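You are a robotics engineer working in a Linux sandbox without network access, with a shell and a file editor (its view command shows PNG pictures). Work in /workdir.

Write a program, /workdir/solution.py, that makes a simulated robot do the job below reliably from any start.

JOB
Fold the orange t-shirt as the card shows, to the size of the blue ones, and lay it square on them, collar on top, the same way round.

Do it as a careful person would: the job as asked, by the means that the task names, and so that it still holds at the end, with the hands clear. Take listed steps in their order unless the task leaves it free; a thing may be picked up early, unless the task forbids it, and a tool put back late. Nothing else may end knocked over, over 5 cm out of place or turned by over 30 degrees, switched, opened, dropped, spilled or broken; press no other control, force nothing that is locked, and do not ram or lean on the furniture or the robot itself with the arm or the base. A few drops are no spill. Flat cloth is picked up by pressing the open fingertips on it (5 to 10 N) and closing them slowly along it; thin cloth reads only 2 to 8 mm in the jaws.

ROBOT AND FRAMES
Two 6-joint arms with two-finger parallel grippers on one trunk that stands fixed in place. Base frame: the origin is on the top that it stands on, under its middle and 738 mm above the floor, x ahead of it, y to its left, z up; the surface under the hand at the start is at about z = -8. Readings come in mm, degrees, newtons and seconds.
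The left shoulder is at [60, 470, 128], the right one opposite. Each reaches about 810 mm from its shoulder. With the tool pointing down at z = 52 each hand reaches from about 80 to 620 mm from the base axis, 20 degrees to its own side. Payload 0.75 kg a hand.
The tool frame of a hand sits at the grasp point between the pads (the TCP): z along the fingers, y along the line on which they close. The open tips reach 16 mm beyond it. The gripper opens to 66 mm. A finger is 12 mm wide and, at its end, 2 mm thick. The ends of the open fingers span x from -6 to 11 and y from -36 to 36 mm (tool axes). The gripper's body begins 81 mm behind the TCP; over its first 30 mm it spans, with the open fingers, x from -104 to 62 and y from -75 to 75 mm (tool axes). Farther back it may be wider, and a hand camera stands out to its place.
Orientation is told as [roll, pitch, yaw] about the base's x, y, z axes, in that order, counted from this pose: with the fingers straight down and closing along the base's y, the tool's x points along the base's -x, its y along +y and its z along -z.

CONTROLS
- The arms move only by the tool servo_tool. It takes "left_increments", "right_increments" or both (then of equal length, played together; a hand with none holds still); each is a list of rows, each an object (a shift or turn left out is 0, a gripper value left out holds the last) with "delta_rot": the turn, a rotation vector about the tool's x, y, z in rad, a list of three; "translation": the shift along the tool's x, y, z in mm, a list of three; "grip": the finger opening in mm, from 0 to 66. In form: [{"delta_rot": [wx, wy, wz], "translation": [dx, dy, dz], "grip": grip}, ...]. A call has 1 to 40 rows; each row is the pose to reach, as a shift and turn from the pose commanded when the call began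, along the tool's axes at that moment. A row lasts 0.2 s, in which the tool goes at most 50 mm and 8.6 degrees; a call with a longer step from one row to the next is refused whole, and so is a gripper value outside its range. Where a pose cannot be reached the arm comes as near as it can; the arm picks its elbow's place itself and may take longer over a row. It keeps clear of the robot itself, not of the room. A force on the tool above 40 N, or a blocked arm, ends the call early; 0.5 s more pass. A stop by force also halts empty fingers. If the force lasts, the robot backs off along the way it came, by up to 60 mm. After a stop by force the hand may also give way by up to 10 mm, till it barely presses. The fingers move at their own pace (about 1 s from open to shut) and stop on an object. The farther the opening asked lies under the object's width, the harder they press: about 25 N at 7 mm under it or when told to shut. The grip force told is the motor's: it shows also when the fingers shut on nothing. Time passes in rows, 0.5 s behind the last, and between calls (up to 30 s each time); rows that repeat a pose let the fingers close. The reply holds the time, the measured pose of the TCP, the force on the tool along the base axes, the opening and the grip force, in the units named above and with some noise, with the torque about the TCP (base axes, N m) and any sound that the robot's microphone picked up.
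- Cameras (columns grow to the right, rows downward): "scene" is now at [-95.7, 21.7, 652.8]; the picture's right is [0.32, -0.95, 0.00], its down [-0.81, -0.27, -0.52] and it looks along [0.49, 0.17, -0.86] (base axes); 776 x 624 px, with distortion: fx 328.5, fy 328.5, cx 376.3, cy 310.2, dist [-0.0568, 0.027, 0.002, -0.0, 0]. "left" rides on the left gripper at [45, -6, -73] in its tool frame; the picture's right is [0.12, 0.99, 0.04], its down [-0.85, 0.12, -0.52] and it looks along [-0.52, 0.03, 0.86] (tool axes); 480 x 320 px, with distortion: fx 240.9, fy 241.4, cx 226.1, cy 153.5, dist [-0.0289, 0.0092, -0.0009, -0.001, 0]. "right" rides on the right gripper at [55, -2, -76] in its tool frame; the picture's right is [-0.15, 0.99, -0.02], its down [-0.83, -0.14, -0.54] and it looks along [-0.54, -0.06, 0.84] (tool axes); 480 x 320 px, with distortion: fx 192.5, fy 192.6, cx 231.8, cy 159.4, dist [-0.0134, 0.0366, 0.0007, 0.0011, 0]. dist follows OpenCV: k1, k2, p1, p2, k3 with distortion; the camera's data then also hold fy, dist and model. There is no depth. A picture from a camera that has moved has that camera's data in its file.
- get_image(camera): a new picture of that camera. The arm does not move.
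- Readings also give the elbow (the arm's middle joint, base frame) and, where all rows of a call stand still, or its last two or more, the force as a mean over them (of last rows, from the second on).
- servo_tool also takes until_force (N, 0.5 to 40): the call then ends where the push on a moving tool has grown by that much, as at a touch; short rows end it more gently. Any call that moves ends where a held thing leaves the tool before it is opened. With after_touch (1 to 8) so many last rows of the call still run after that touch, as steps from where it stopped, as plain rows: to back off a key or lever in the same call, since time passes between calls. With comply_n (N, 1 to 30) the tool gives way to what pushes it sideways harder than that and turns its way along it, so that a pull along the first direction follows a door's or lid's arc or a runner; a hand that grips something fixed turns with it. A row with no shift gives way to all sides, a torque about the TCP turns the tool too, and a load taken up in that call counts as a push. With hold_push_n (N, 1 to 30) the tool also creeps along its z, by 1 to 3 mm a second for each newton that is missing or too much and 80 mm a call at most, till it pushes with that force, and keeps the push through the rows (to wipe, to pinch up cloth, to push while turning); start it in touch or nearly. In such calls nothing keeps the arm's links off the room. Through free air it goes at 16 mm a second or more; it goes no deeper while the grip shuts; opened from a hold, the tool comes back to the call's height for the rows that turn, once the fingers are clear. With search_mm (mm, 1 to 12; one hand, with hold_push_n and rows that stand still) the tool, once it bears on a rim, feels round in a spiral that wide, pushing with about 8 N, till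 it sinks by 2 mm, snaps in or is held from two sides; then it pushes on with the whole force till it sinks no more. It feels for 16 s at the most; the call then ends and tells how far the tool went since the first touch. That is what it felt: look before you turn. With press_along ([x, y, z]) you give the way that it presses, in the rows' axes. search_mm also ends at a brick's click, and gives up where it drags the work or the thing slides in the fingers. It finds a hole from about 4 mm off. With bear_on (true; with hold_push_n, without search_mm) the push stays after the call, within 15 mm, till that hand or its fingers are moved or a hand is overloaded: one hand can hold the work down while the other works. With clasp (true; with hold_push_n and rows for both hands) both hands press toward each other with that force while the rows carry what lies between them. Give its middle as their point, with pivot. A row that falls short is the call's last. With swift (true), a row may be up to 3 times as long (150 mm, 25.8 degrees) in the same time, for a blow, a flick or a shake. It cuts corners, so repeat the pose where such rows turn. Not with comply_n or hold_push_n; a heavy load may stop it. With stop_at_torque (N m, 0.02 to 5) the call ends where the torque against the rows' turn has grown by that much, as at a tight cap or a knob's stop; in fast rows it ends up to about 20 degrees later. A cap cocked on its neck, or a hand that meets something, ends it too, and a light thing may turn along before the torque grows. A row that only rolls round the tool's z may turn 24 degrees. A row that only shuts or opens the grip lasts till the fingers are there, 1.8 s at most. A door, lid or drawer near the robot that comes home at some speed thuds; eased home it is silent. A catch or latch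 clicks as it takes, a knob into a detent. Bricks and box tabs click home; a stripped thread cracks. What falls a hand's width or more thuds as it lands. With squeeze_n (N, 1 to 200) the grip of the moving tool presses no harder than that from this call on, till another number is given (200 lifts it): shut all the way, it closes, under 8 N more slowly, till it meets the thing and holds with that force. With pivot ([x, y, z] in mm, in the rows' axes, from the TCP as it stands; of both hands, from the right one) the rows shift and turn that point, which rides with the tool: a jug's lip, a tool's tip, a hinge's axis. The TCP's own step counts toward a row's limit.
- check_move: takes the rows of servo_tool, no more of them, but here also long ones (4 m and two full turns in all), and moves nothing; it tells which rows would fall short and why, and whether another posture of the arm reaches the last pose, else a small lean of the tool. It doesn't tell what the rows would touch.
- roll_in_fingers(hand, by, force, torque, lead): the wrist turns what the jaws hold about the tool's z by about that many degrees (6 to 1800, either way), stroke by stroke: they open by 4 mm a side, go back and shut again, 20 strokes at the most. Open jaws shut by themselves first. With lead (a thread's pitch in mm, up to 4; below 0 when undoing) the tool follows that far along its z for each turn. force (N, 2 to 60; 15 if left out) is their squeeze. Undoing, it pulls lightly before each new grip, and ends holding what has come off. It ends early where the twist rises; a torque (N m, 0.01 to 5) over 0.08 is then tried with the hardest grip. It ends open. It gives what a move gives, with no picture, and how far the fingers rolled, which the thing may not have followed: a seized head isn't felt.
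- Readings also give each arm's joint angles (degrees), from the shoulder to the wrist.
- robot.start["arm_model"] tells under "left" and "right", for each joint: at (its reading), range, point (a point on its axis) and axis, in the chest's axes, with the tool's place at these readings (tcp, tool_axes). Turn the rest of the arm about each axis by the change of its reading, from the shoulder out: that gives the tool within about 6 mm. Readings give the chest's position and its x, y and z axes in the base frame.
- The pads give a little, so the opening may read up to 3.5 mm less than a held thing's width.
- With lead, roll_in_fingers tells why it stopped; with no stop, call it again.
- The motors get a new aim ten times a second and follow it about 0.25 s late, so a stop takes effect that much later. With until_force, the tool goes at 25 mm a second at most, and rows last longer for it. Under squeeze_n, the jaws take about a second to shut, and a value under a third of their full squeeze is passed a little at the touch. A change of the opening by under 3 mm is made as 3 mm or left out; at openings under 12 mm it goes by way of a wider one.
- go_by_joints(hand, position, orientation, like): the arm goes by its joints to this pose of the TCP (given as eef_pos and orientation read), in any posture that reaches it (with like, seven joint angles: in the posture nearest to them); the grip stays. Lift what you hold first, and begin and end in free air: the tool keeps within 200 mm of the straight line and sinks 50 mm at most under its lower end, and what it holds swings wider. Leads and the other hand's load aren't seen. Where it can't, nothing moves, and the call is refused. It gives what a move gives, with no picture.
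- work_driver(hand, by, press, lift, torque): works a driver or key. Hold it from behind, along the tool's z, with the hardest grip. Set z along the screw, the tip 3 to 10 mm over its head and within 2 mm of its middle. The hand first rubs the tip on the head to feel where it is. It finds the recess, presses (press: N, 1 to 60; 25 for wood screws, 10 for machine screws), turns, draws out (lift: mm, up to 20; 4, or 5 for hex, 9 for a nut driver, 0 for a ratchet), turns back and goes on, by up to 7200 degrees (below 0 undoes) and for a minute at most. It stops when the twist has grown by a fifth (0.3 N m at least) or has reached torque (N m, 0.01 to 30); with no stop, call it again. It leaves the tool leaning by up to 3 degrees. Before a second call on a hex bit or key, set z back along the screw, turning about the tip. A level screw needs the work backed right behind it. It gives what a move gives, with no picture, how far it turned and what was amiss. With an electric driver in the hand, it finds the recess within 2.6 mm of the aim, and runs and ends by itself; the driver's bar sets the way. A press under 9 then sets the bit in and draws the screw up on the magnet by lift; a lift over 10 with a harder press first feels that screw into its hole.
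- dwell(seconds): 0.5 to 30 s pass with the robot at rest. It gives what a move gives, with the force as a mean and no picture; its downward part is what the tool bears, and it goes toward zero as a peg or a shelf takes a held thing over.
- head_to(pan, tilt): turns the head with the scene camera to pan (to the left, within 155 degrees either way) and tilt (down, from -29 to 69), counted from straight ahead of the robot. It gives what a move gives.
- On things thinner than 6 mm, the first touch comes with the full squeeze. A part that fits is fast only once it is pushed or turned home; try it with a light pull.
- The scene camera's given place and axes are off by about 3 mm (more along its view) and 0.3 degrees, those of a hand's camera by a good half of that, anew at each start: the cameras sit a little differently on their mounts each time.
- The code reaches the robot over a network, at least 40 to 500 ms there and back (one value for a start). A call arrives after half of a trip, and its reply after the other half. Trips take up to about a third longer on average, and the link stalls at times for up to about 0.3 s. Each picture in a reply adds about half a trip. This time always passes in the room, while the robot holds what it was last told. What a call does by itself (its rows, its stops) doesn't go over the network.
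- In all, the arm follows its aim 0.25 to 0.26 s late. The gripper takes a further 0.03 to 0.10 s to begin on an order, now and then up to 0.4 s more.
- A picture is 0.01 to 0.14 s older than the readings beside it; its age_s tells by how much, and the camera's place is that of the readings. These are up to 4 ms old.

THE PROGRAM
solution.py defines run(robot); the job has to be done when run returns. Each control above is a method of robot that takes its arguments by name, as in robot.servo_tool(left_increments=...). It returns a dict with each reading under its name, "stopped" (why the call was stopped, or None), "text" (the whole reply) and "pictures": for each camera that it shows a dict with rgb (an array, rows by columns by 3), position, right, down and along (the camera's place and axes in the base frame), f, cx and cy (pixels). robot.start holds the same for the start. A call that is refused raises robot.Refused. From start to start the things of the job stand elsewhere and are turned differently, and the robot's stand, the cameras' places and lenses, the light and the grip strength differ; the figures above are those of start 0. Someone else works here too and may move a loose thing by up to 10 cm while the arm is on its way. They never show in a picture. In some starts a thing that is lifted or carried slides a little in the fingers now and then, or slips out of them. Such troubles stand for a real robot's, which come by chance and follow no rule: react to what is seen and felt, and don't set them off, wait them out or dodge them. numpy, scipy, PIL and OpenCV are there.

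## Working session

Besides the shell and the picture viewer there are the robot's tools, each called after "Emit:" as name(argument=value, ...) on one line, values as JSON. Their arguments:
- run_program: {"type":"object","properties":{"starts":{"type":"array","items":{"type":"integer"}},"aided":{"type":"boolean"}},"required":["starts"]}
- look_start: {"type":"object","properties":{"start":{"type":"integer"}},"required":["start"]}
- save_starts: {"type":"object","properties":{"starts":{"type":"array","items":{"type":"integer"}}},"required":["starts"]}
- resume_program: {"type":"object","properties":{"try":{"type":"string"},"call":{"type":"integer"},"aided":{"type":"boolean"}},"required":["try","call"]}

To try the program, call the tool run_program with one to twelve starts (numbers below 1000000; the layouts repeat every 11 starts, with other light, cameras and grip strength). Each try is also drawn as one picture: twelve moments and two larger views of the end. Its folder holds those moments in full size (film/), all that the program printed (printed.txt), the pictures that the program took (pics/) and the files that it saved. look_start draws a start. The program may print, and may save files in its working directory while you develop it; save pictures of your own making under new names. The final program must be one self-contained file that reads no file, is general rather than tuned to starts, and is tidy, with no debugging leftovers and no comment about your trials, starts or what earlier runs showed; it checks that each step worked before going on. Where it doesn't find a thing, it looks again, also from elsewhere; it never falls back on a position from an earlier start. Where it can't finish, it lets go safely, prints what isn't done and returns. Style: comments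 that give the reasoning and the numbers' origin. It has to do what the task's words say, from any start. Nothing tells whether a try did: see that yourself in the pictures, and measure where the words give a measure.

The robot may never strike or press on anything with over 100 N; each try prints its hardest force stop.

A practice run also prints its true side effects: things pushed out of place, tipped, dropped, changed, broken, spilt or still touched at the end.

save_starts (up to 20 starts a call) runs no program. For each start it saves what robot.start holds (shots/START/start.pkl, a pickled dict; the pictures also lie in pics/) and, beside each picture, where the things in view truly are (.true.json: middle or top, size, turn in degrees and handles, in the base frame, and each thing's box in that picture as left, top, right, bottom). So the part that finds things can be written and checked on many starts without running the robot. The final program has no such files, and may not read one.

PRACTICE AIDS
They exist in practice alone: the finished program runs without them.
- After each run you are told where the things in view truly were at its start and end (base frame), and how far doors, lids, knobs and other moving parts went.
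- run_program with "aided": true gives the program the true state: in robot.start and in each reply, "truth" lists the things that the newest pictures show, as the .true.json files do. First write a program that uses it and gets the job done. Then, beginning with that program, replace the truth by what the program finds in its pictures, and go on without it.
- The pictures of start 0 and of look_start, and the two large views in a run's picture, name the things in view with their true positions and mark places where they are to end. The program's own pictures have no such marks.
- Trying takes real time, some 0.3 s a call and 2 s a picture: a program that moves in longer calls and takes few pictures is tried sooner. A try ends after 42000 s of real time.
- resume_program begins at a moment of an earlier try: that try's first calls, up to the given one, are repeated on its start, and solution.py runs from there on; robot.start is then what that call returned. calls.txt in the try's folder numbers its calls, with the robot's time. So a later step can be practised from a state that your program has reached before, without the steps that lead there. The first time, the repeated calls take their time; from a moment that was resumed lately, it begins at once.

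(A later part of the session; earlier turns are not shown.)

View /workdir/pics/a.png

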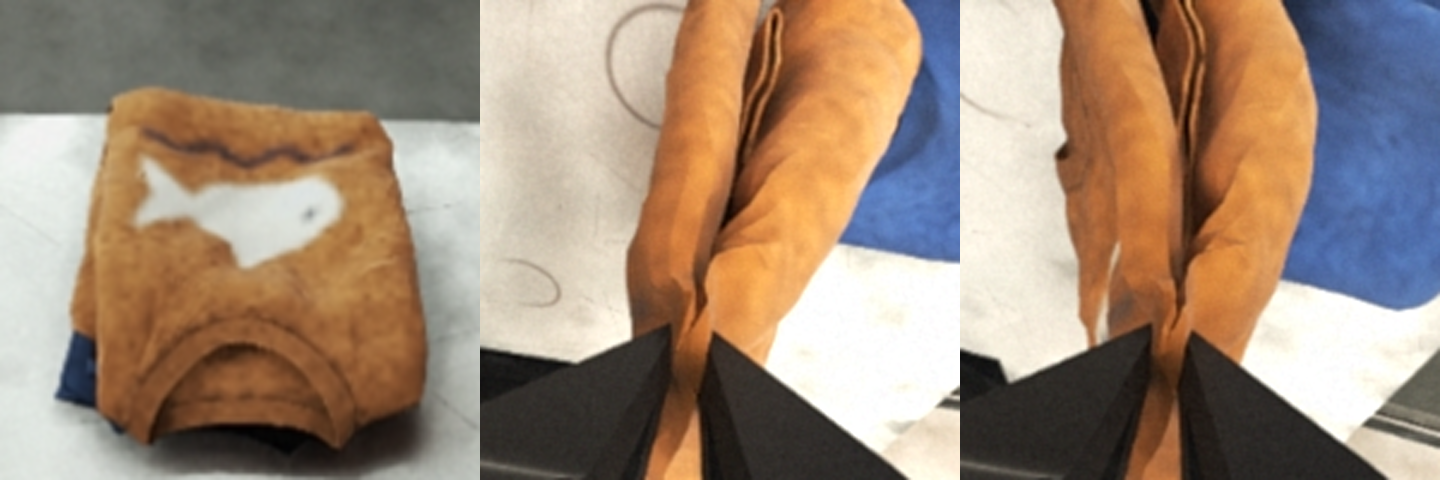

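```bash
cd /workdir && wc -l src/*.py && cat src/10_geometry.py src/20_arms.py
```

```text
   66 src/10_geometry.py
  233 src/20_arms.py
  258 src/30_vision.py
  262 src/40_handling.py
  152 src/45_pushing.py
  184 src/50_spreading.py
   89 src/60_folding.py
   88 src/70_stacking.py
 1332 total
import itertools
from collections import namedtuple
from contextlib import suppress

import cv2
import numpy as np
from scipy import ndimage
from scipy.spatial import cKDTree
from scipy.spatial.transform import Rotation

# ---------------------------------------------------------------------------
# Geometry.  Lengths are in mm and angles in degrees, in the base frame.
# ---------------------------------------------------------------------------


def unit(v):
    v = np.asarray(v, float)
    return v / max(np.linalg.norm(v), 1e-9)


def dist(a, b):
    return np.linalg.norm(np.asarray(a, float) - b, axis=-1)


def heading(v):
    return np.degrees(np.arctan2(v[1], v[0]))


def toward(angle):
    return np.array([np.cos(np.radians(angle)), np.sin(np.radians(angle))])


def left_of(v):
    return np.array([-v[1], v[0]], float)


def wrap(angle, period=360):
    return (angle + period / 2) % period - period / 2


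def at(xy, z):
    return np.array([xy[0], xy[1], z], float)


class Frame:
    """Level axes of a shirt: u runs along its middle toward the collar, v to the left of that."""

    def __init__(self, origin, along):
        self.origin, self.along = np.asarray(origin, float), unit(along)
        self.across = left_of(self.along)

    def place(self, u, v):
        return self.origin + u * self.along + v * self.across

    def local(self, points):
        return (points - self.origin) @ self.along, (points - self.origin) @ self.across


class Trouble(Exception):
    """A step did not work; the caller lets go, looks again and goes on from what it sees."""


class Slip(Trouble):
    """The robot stopped because cloth left the fingers."""


# ---------------------------------------------------------------------------
# The arms.  A hand's aim is [x, y, z, yaw, lean x, lean y, opening]: the point
# between the fingertips, the turn about the vertical, and the way and angle in
# which the fingers point off the vertical.
# ---------------------------------------------------------------------------

HANDS = ("left", "right")
SIDE = {"left": 1, "right": -1}
OTHER = {"left": "right", "right": "left"}
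SHOULDER = {hand: np.array([60.0, 470.0 * SIDE[hand], 128.0]) for hand in HANDS}
UPPER_ARM, FOREARM, WRIST = 305.9, 300.0, 200.0    # distances of the joint points in arm_model
TIP = 16.0                                         # the fingertips reach this far beyond the TCP
DOWN = np.diag([-1.0, 1.0, -1.0])                  # the tool's axes at orientation [0, 0, 0]
MARGIN = 20.0                                      # the robot itself keeps about 15 mm between its parts
MAST_RADIUS = 30.0                                 # the trunk, as the scene camera shows it
# Balls (x, y, z in tool axes from the TCP, radius) that cover fingers, rail, cameras and wrist.
HAND_BALLS = np.array([[0, -25, -10, 14], [0, 25, -10, 14], [0, -35, -55, 20], [0, 35, -55, 20],
                       [0, -52, -105, 30], [0, 0, -105, 32], [0, 52, -105, 30], [50, 0, -78, 20],
                       [-45, 0, -115, 30], [-78, 0, -110, 32], [0, 0, -150, 40], [0, 0, -200, 40]], float)


def tool_turn(aim):
    return Rotation.from_rotvec([aim[5], -aim[4], 0.0], degrees=True) * Rotation.from_euler("z", aim[3], degrees=True)


def aim_of(tip, turn, yaw, opening):
    """The aim with this turn of the tool; of its equal yaws, the one nearest to the given one."""
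    fingers = turn.apply([0.0, 0.0, -1.0])
    lean = unit(fingers[:2]) * np.degrees(np.arccos(np.clip(-fingers[2], -1, 1)))
    upright = Rotation.from_rotvec([-lean[1], lean[0], 0.0], degrees=True) * turn
    return np.array([*tip, yaw + wrap(heading(upright.apply([1.0, 0.0, 0.0])) - yaw), *lean, opening])


def pitched(aim, lean):
    """The aim turned as a whole about a level line through the fingertips."""
    return aim_of(aim[:3], Rotation.from_rotvec([lean[1], -lean[0], 0.0], degrees=True) * tool_turn(aim), aim[3], aim[6])


def tool_axes(aim):
    return tool_turn(aim).as_matrix() @ DOWN


def tool_pose(aim):
    axes = tool_axes(aim)
    return aim[:3] - TIP * axes[:, 2], axes


def outward(hand, point):
    """The level direction in which the arm points when its hand is at this point."""
    return unit(np.asarray(point, float)[:2] - SHOULDER[hand][:2])


def elbow(hand, aim):
    """Where the elbow is for this aim, or None if a joint would come within about 5 degrees of its end."""
    axes = tool_axes(aim)
    wrist = aim[:3] - (WRIST + TIP) * axes[:, 2] - SHOULDER[hand]
    out, span = np.hypot(wrist[0], wrist[1]), np.linalg.norm(wrist)
    # A nearly straight elbow shows its friction as a force of 25 N, so it is kept for when leaning does not suffice.
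    if not (out > 70 and 130 < span < min(560 + 1.3 * np.hypot(aim[4], aim[5]), UPPER_ARM + FOREARM - 11)):
        return None
    slope = np.arctan2(out, wrist[2]) - np.arccos((UPPER_ARM**2 + span**2 - FOREARM**2) / (2 * UPPER_ARM * span))
    joint = UPPER_ARM * at(np.sin(slope) * wrist[:2] / out, np.cos(slope))
    forearm = (wrist - joint) / FOREARM
    hinge = unit(np.cross(forearm, axes[:, 2]))
    bend, roll = np.degrees(np.arccos(np.clip([forearm @ axes[:, 2], hinge[:2] @ left_of(wrist[:2] / out)], -1, 1)))
    twist = heading([hinge @ axes[:, 1], np.cross(axes[:, 1], hinge) @ axes[:, 2]])
    twist += 360 * round((aim[3] - heading(wrist) - twist) / 360)    # the yaw counts whole turns too
    # A nearly straight wrist is avoided too: the forearm would have to spin there.
    if np.degrees(slope) < 78 and 14 < bend < 121 and roll < 80 and abs(twist) < 168:
        return SHOULDER[hand] + joint
    return None


def within_reach(hand, aim):
    """The aim with the least extra lean that the arm needs to get there, or None."""
    out = outward(hand, aim)
    for extra in sorted(range(-60, 100, 2), key=abs):
        leant = aim.copy()
        leant[4:6] += extra * out
        if elbow(hand, leant) is not None:
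            return leant
    return None


def balls(hand, aim):
    """Balls in the base frame that cover this hand and its forearm."""
    tcp, axes = tool_pose(aim)
    centres = tcp + HAND_BALLS[:, :3] @ axes.T
    forearm = np.linspace(centres[-1], elbow(hand, aim), 7)[1:]
    return np.vstack([np.column_stack([centres, HAND_BALLS[:, 3]]), np.column_stack([forearm, np.full(6, 35.0)])])


def gap(a, b):
    return (dist(a[:, None, :3], b[None, :, :3]) - a[:, None, 3] - b[None, :, 3]).min()


def mast_gap(a):
    return (np.hypot(a[:, 0], a[:, 1]) - a[:, 3]).min() - MAST_RADIUS


def give(hand, point):
    """mm by which the soft arm yields to 1 N from below; it grows with the square of the lever."""
    return dist(point[:2], SHOULDER[hand][:2]) ** 2 / 3.5e5


class Arms:
    """Moves both hands through absolute aims and keeps track of the commanded poses."""

    def __init__(self, robot):
        self.robot = robot
        self.reply = robot.start
        self.aim = {hand: self.measured(hand) for hand in HANDS}
        self.unsure = set(HANDS)    # hands whose commanded pose is known only as well as it is measured

    def opening(self, hand):
        return self.reply[hand + "_opening"]

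    def measured(self, hand):
        turn = Rotation.from_euler("xyz", self.reply[hand + "_orientation"], degrees=True)
        tip = np.array(self.reply[hand + "_eef_pos"]) + turn.apply([0.0, 0.0, -TIP])
        return aim_of(tip, turn, heading(outward(hand, tip)), np.clip(self.opening(hand), 0, 66))

    def jump(self, hand, aim):
        """Goes to an aim by the joints, which also makes the commanded pose exactly known."""
        tcp, axes = tool_pose(aim)
        angles = Rotation.from_matrix(axes @ DOWN).as_euler("xyz", degrees=True)
        self.reply = self.robot.go_by_joints(hand=hand, position=tcp.tolist(), orientation=angles.tolist())
        self.aim[hand][:6] = (self.measured(hand) if self.reply["stopped"] else aim)[:6]
        if not self.reply["stopped"]:
            self.unsure.discard(hand)

    def go(self, *legs, **options):
        """Plays legs one after the other.  A leg maps hands to aims and may give "step"
        (mm a row at most) and "rows" (so many at least); an empty leg waits for one row."""
        hands = [hand for hand in HANDS if any(hand in leg for leg in legs)]
        rows = [{hand: self.aim[hand] for hand in hands}]
        for leg in legs:
            rows += self._rows(rows[-1], leg, 3 if options.get("swift") else 1)
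        g = min(gap(*(balls(hand, within_reach(hand, row.get(hand, self.aim[hand]))) for hand in HANDS)) for row in rows[::2])  #DEV
        m = min(mast_gap(balls(hand, row[hand])) for row in rows[1:] for hand in row) if len(rows) > 1 and hands else 99  #DEV
        if g < 10 or m < 8: log('GAP', g, m)  #DEV
        for first in range(1, len(rows), 40):
            self._play(rows[first:first + 40], options)

    def can_follow(self, hand, aims):
        """Whether one hand can go on through these aims without a joint reaching its end or meeting the trunk."""
        rows = [{hand: self.aim[hand]}]
        try:
            for aim in aims:
                rows += self._rows(rows[-1], {hand: aim, "step": 25}, 1)
        except Trouble:
            return False
        return min(mast_gap(balls(hand, row[hand])) for row in rows[1:]) > MARGIN

    @staticmethod
    def _rows(start, leg, haste):
        def reach(hand, aim):
            leant = within_reach(hand, np.array(aim, float))
            if leant is None:
                raise Trouble(f"the {hand} hand cannot reach {np.round(aim[:3])}")
            return leant

        def stride(a, b):
            # A row may shift by 50 mm and turn by 8.6 degrees.
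            (p, r), (q, s) = tool_pose(a), tool_pose(b)
            turn = np.degrees(Rotation.from_matrix(r.T @ s).magnitude())
            return max(dist(p, q) / leg.get("step", 48 * haste), turn / (8.3 * haste))

        end = {hand: reach(hand, leg.get(hand, aim)) for hand, aim in start.items()}
        count = max(leg.get("rows", 1), *(int(np.ceil(stride(start[hand], end[hand]))) for hand in start))
        for count in (count + more for more in (0, 1, 2, 4, 7, 12, 20)):
            rows = [{hand: reach(hand, aim + (end[hand] - aim) * k / count) for hand, aim in start.items()}
                    for k in range(1, count + 1)]
            if all(stride(a[hand], b[hand]) <= 1 for a, b in zip([start] + rows, rows) for hand in start):
                return rows
        raise Trouble("there is no smooth way for the hands")

    def _play(self, rows, options):
        increments = {}
        for hand in rows[0]:
            origin, axes = tool_pose(self.aim[hand])
            increments[hand + "_increments"] = [
                {"translation": (axes.T @ (tool_pose(row[hand])[0] - origin)).tolist(),
                 "delta_rot": Rotation.from_matrix(axes.T @ tool_axes(row[hand])).as_rotvec().tolist(),
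                 "grip": float(np.clip(row[hand][6], 0, 66))} for row in rows]
        self.reply = self.robot.servo_tool(**increments, **options)
        for hand, aim in rows[-1].items():
            self.aim[hand] = aim.copy()
        if self.reply["stopped"] or "out of reach" in self.reply["text"]:
            # After a stop the robot takes the measured pose as the commanded one.
            for hand in HANDS:
                self.aim[hand][:6] = self.measured(hand)[:6]
                self.unsure.add(hand)
            why = self.reply["stopped"] or "an arm fell short of its aim"
            raise Slip(why) if "left the tool" in why else Trouble(why)


def changed(aim, to=None, by=(0, 0, 0), z=None, yaw=None, lean=None, grip=None):
    """A copy of an aim with some of its parts replaced."""
    aim = np.array(aim, float)
    if to is not None:
        aim[:len(to)] = to
    for where, value in ((2, z), (3, yaw), (slice(4, 6), lean), (6, grip)):
        if value is not None:
            aim[where] = value
    aim[:3] += by
    return aim


def postures(hand, point, closing, slack):
    """Ways to stand both fingertips level at a point, closing along a direction give or take
    slack degrees, as (cost, aim, balls), the best first.  Only a lean about the closing line
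    keeps the tips level; beyond 32 degrees the hand's camera or motor comes too near the table."""
    arm, found = heading(outward(hand, point)), []
    for off, flip in itertools.product(np.arange(-slack, slack + 1, 15), (90, -90)):
        yaw = arm + wrap(heading(closing) + off + flip - arm)
        for lean in range(-32, 33, 8):
            aim = np.array([*point, yaw, *(lean * toward(yaw)), 0.0])
            if abs(yaw - arm) < 125 and all(elbow(hand, changed(aim, by=[0, 0, dz])) is not None for dz in (-10, 15)):
                body = balls(hand, aim)
                if mast_gap(body) > MARGIN:
                    found.append((abs(off) + 0.6 * abs(lean) + 0.1 * abs(yaw - arm), aim, body))
    return sorted(found, key=lambda way: way[0])


def best_postures(ways):
    """Of each hand's postures, the aims of the cheapest pair in which the hands clear each other, or None."""
    for left, right in sorted(itertools.product(*ways), key=lambda pair: pair[0][0] + pair[1][0])[:4000]:
        if gap(left[2], right[2]) > MARGIN:
            return {"left": left[1], "right": right[1]}
    return None
```

```bash
cd /workdir && cat src/30_vision.py
```

```text
# ---------------------------------------------------------------------------
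# Seeing.  Pictures are redrawn as maps of a level plane, 1 mm a pixel, with x
# upward and y to the left.
# ---------------------------------------------------------------------------

MAP_X, MAP_Y = 660, 620        # the far and the left border of a map
MAP_SHAPE = (720, 1240)
PILE_HEIGHT = 40.0             # two folded shirts
# Half the outline of the open shirt as the scene camera shows it, as (u, v) from the middle of the hem:
# corner of the hem, armpit, the sleeve's two corners, shoulder, point and middle of the collar.
HALF_PATTERN = np.array([(0, 153), (250, 150), (247, 192), (335, 235), (392, 135), (428, 51), (419, 0)], float)


def project(picture, points):
    """The pixels at which a camera sees points of the base frame."""
    rays = np.asarray(points, float) - picture["position"]
    depth = np.maximum(rays @ picture["along"], 1.0)
    x, y = rays @ picture["right"] / depth, rays @ picture["down"] / depth
    k1, k2, p1, p2, k3 = picture["dist"]
    r2 = x * x + y * y
    radial = 1 + r2 * (k1 + r2 * (k2 + r2 * k3))
    return np.stack([picture["cx"] + picture["f"] * (x * radial + 2 * p1 * x * y + p2 * (r2 + 2 * x * x)),
                     picture["cy"] + picture["fy"] * (y * radial + 2 * p2 * x * y + p1 * (r2 + 2 * y * y))], -1)


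def plane_view(picture, corner, shape, z):
    """What a picture shows of the plane at height z, from its far left corner on; black outside the picture."""
    rows, columns = np.indices(shape)
    pixels = project(picture, np.stack([corner[0] - rows, corner[1] - columns, np.full(shape, z)], -1))
    pixels = pixels.astype(np.float32)
    rgb = cv2.remap(picture["rgb"].astype(np.float32), pixels[..., 0], pixels[..., 1], cv2.INTER_LINEAR)
    return cv2.GaussianBlur(rgb, (0, 0), 1)


def table_colour(rgb, share):
    """The colour of the brightest share of a view: the white table's, in this camera and light."""
    sample = rgb[::5, ::5].reshape(-1, 3).astype(np.float32)
    light = sample.sum(1)
    return np.maximum(np.median(sample[light >= np.quantile(light, 1 - share)], 0), 1)


def level_map(picture, z):
    """The scene camera's map of the plane at height z, with the colours scaled so that the table is (1, 1, 1)."""
    rgb = plane_view(picture, (MAP_X, MAP_Y), MAP_SHAPE, z)
    return rgb / table_colour(rgb[MAP_X - 520:MAP_X - 60, MAP_Y - 360:MAP_Y + 360], 0.4)


def places(mask):
    """Base-frame x and y of a mask's pixels."""
    return np.column_stack([MAP_X - rows, MAP_Y - columns]).astype(float)


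def value_at(image, points):
    points = np.asarray(points, float)
    rows = np.clip(np.round(MAP_X - points[..., 0]).astype(int), 0, MAP_SHAPE[0] - 1)
    columns = np.clip(np.round(MAP_Y - points[..., 1]).astype(int), 0, MAP_SHAPE[1] - 1)
    return image[rows, columns]


def disc(radius):
    return cv2.getStructuringElement(cv2.MORPH_ELLIPSE, (2 * radius + 1, 2 * radius + 1))


def largest(mask):
    """The largest patch of a mask, with its holes filled."""
    mask = cv2.morphologyEx(mask.astype(np.uint8), cv2.MORPH_OPEN, disc(2))
    count, labels, stats, _ = cv2.connectedComponentsWithStats(mask)
    if count < 2:
        return np.zeros(mask.shape, bool)
    return ndimage.binary_fill_holes(labels == 1 + stats[1:, cv2.CC_STAT_AREA].argmax())


def outline(mask):
    """Points 10 mm apart round a patch, and the heading of the outward normal at each."""
    contour = max(cv2.findContours(mask.astype(np.uint8), cv2.RETR_EXTERNAL, cv2.CHAIN_APPROX_NONE)[0], key=len)
    points = ndimage.gaussian_filter1d([MAP_X, MAP_Y] - contour[:, 0, ::-1].astype(float), 4, axis=0, mode="wrap")
    steps = np.roll(points, -1, 0) - points
    run = np.cumsum(np.linalg.norm(steps, axis=1))
    picks = np.searchsorted(run, np.arange(0, run[-1], 10))
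    return points[picks], heading(steps[picks].T) - 90


def is_orange(colours):
    # The cloth's blue is about a quarter of its red; the table's, also in the cloth's warm shadow, over 3/4.
    red, green, blue = np.moveaxis(colours, -1, 0)
    return (blue < 0.58 * red) & (green < 0.84 * red) & (red > 0.13)


def is_blue(colours):
    red, green, blue = np.moveaxis(colours, -1, 0)
    return (red < 0.75 * blue) & (green < 0.92 * blue) & (blue > 0.24)


class Shirt:
    """What one picture shows of the orange shirt, taken to lie at height z."""

    def __init__(self, picture, z):
        self.picture, self.z = picture, z
        self.colours = level_map(picture, z)
        self.orange = is_orange(self.colours)
        self.mask = largest(self.orange)
        self.points = places(self.mask)
        self.area = len(self.points)
        self.distance = cv2.distanceTransform((~self.mask).astype(np.uint8), cv2.DIST_L2, 5)

    def pointing(self, tip):
        """The direction in which the cloth ends at this point of its border."""
        return unit(tip - self.points[dist(self.points, tip) < 45].mean(0))

    def farthest(self, direction, near=None, radius=50):
        """The cloth's outermost point in a direction, if wanted among those that are near a place."""
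        away = np.zeros(self.area) if near is None else dist(self.points, near)
        points = self.points[away < away.min() + radius]
        reach = points @ unit(direction)
        return points[reach > reach.max() - 2].mean(0)

    def white_print(self):
        """The points of the white print on the front, about 5000 mm2 in all, that are in view."""
        return places(largest(self.mask & ~self.orange & (self.colours.min(2) > 0.6)))


def hand_camera_shift(picture, shirt, point, z):
    """By how much a hand's own camera sees the cloth round a point shifted against the scene camera's map;
    None if the two disagree.  The hand's camera shares the errors of its arm's readings, so they drop out."""
    half, search = 45, 24
    view = plane_view(picture, point + half, (2 * half + 1,) * 2, z) / table_colour(picture["rgb"], 0.1)
    cloth = is_orange(view)
    table = ~cloth & (view.mean(2) > 0.4)    # the black fingers count as neither
    weights = (cloth.astype(np.float32) - table) * np.exp(-((np.indices(cloth.shape) - half) ** 2).sum(0) / 1200)
    steps = np.moveaxis(half + search - np.indices((2 * (half + search) + 1,) * 2), 0, -1)
    mapped = 2 * value_at(shirt.orange, point + steps).astype(np.float32) - 1
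    agreement = cv2.matchTemplate(mapped, weights.astype(np.float32), cv2.TM_CCORR) / max(abs(weights).sum(), 1)
    shifts = np.moveaxis(np.indices(agreement.shape) - search, 0, -1)
    # Along a straight edge all shifts fit alike; the smallest is taken.
    best = np.unravel_index(np.argmax(agreement - (shifts**2).sum(2) / 6000), agreement.shape)
    return shifts[best].astype(float) if agreement[best] > 0.7 else None


def border(stations, values, low, high):
    """The greatest value in each 4 mm wide strip of stations between low and high."""
    count = max(1, int((high - low) // 4))
    inside = (stations >= low) & (stations < low + 4 * count - 1e-6)
    tops = np.full(count, values.min())
    np.maximum.at(tops, ((stations[inside] - low) // 4).astype(int), values[inside])
    return tops


class Oblong(Frame):
    """The rectangle that a folded shirt's edges follow; the origin is the middle of the edge opposite the collar."""

    def __init__(self, points, along, by_sides=True):
        super().__init__(points.mean(0), along)
        for _ in range(3):
            u, v = self.local(points)
            left, right = (border(u, side * v, 0.65 * u.min(), 0.65 * u.max()) for side in (1, -1))
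            bottom, top = (np.median(border(v, side * u, 0.7 * v.min(), 0.7 * v.max())) for side in (-1, 1))
            slope = np.polyfit(4 * np.arange(len(left)), (left - right) / 2, 1)[0] if by_sides else 0
            self.width, self.length = np.median(left + right), top + bottom
            super().__init__(self.place((top - bottom) / 2, np.median(left - right) / 2),
                             self.along + slope * self.across)
        self.points, self.middle = points, self.origin
        self.origin = self.place(-self.length / 2, 0)


def squared(mask, angle):
    """The oblong of a nearly square patch, turned as all four of its edges are, within 45 degrees of an angle."""
    mean = np.angle(np.exp(4j * np.radians(outline(mask)[1] - angle)).sum(), deg=True) / 4
    return Oblong(places(mask), toward(angle + mean), by_sides=False)


def find_pile(picture, table):
    """The top blue shirt, or None.  Its rounded edges are widest about 26 mm above the table."""
    colours = level_map(picture, table + 26)
    mask = largest(is_blue(colours))
    points = places(mask)
    if len(points) < 25000:    # it covers about 37000 mm2
        return None
    box = cv2.boxPoints(cv2.minAreaRect(points.astype(np.float32)))
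    along = unit(max(box[1] - box[0], box[2] - box[1], key=np.linalg.norm))
    # The collar is the only narrow dark band on it.
    shade = cv2.morphologyEx(cv2.GaussianBlur(colours.sum(2), (0, 0), 2), cv2.MORPH_BLACKHAT, disc(14))
    shade[ndimage.distance_transform_edt(mask) < 14] = 0
    collar = places(shade >= np.sort(shade[mask])[-1000]).mean(0)
    return Oblong(points, along * np.sign((collar - points.mean(0)) @ along))


def find_stack(picture, table, angle):
    """The pile with the orange shirt on it, which hides the collar that tells the way round."""
    mask = largest(is_blue(level_map(picture, table + 20)) | is_orange(level_map(picture, table + PILE_HEIGHT + 14)))
    return squared(mask, angle) if mask.sum() > 25000 else None


class Spread(Frame):
    """The shirt lying open, hem toward the robot; the origin is the middle of the hem."""

    def __init__(self, shirt):
        body = Oblong(shirt.points[shirt.points[:, 0] < shirt.points[:, 0].min() + 240], [1, 0])
        u, v = body.local(shirt.points)
        # The collar's two points stand out from the line of the shoulders.  So may a pleat, hence the pull to the middle.
        top = np.maximum(border(v, u, -120, 120), 0.7 * u.max())
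        peaks = np.minimum(np.subtract(*(ndimage.gaussian_filter1d(top, blur, mode="nearest") for blur in (1, 4))), 2.5)
        offsets = np.arange(-34, 35, 4)
        neck = offsets[np.argmax(peaks[8:26] + peaks[34:52] - (offsets / 14) ** 2)]
        self.width, self.length = body.width, np.median(top[22:38])
        super().__init__(body.origin, body.place(self.length, neck) - body.origin)
        v = self.local(shirt.points)[1]
        self.sleeve = min(v.max(), -v.min())    # how far the shorter sleeve reaches from the middle
        marks = [(8, 0), (8, 75), (10, 143), (80, 150), (160, 150), (240, 150), (320, 150), (380, 135), (405, 85)]
        self.missing = value_at(shirt.distance, [self.place(u, side * v) for u, v in marks for side in (1, -1)]).max()


def pattern_scores():
    """How well an outline point with its normal speaks for a pose of the pattern, over a 4 mm, 5 degree grid.
    Cloth that lies folded or rumpled may fall short of the pattern, but it cannot reach beyond it."""
    inside = np.zeros((260, 260), np.uint8)
    corners = np.vstack([HALF_PATTERN, HALF_PATTERN[-2::-1] * [1, -1]]) - [216, 0]
    cv2.fillPoly(inside, [np.round(corners[:, ::-1] / 4 + 130).astype(np.int32)], 1)
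    beyond = 4 * (ndimage.distance_transform_edt(1 - inside) - np.maximum(ndimage.distance_transform_edt(inside) - 1, 0))
    normals = heading(np.gradient(ndimage.gaussian_filter(beyond, 1.5)))
    aligned = np.exp(-(wrap(normals[..., None] - 5 * np.arange(72)) / 22) ** 2)
    near = np.exp(-(beyond / np.where(beyond < 0, 16, 9)) ** 2)
    penalty = np.clip((beyond - 6) / 12, 0, 4)
    penalty[138:176, 64:197] *= 0.2    # the sleeves may lie drawn out further
    return (near[..., None] * aligned - penalty[..., None]).astype(np.float32)


# Two corners of the cloth, the left one first as seen from outside their edge, and how far they miss the pattern's.
Corners = namedtuple("Corners", "left right miss")


class Pattern(Frame):
    """The pose of the open shirt's outline that best fits the cloth, also where a part of it is folded over."""
    scores = pattern_scores()

    def __init__(self, shirt):
        (points, normals), middle = outline(shirt.mask), shirt.points.mean(0)
        shifts = np.array(list(itertools.product(range(-24, 25, 2), repeat=2)))
        fits = []
        for angle in range(0, 360, 5):
            cells = np.round(np.column_stack(Frame(middle, toward(angle)).local(points)) / 4).astype(int)
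            cells = np.clip(cells + 130 + shifts[:, None], 0, 259)
            sums = self.scores[cells[..., 0], cells[..., 1], np.round((normals - angle) / 5).astype(int) % 72].sum(1)
            fits.append((sums.max(), angle, shifts[sums.argmax()]))
        self.score, angle, shift = max(fits)
        super().__init__(Frame(middle, toward(angle)).place(*(-4 * shift - [216, 0])), toward(angle))
        self.hem = self.corners(shirt, HALF_PATTERN[0], (-1, 1), 40)
        self.shoulders = self.corners(shirt, HALF_PATTERN[4], (1, 0.45), 18)
        white = shirt.white_print()    # it shows elsewhere than on the chest where a flap of a face-down shirt is turned up
        self.face_up = len(white) > 300 and dist(white.mean(0), self.place(270, 0)) < 70

    def corners(self, shirt, point, out, radius):
        """The cloth's outermost points near a point of the pattern and near its mirror image."""
        aims = {side: self.place(point[0], side * point[1]) for side in (-out[0], out[0])}
        found = [shirt.farthest(out[0] * self.along + side * out[1] * self.across, aim, radius) for side, aim in aims.items()]
        return Corners(*found, value_at(shirt.distance, list(aims.values())).max())
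```

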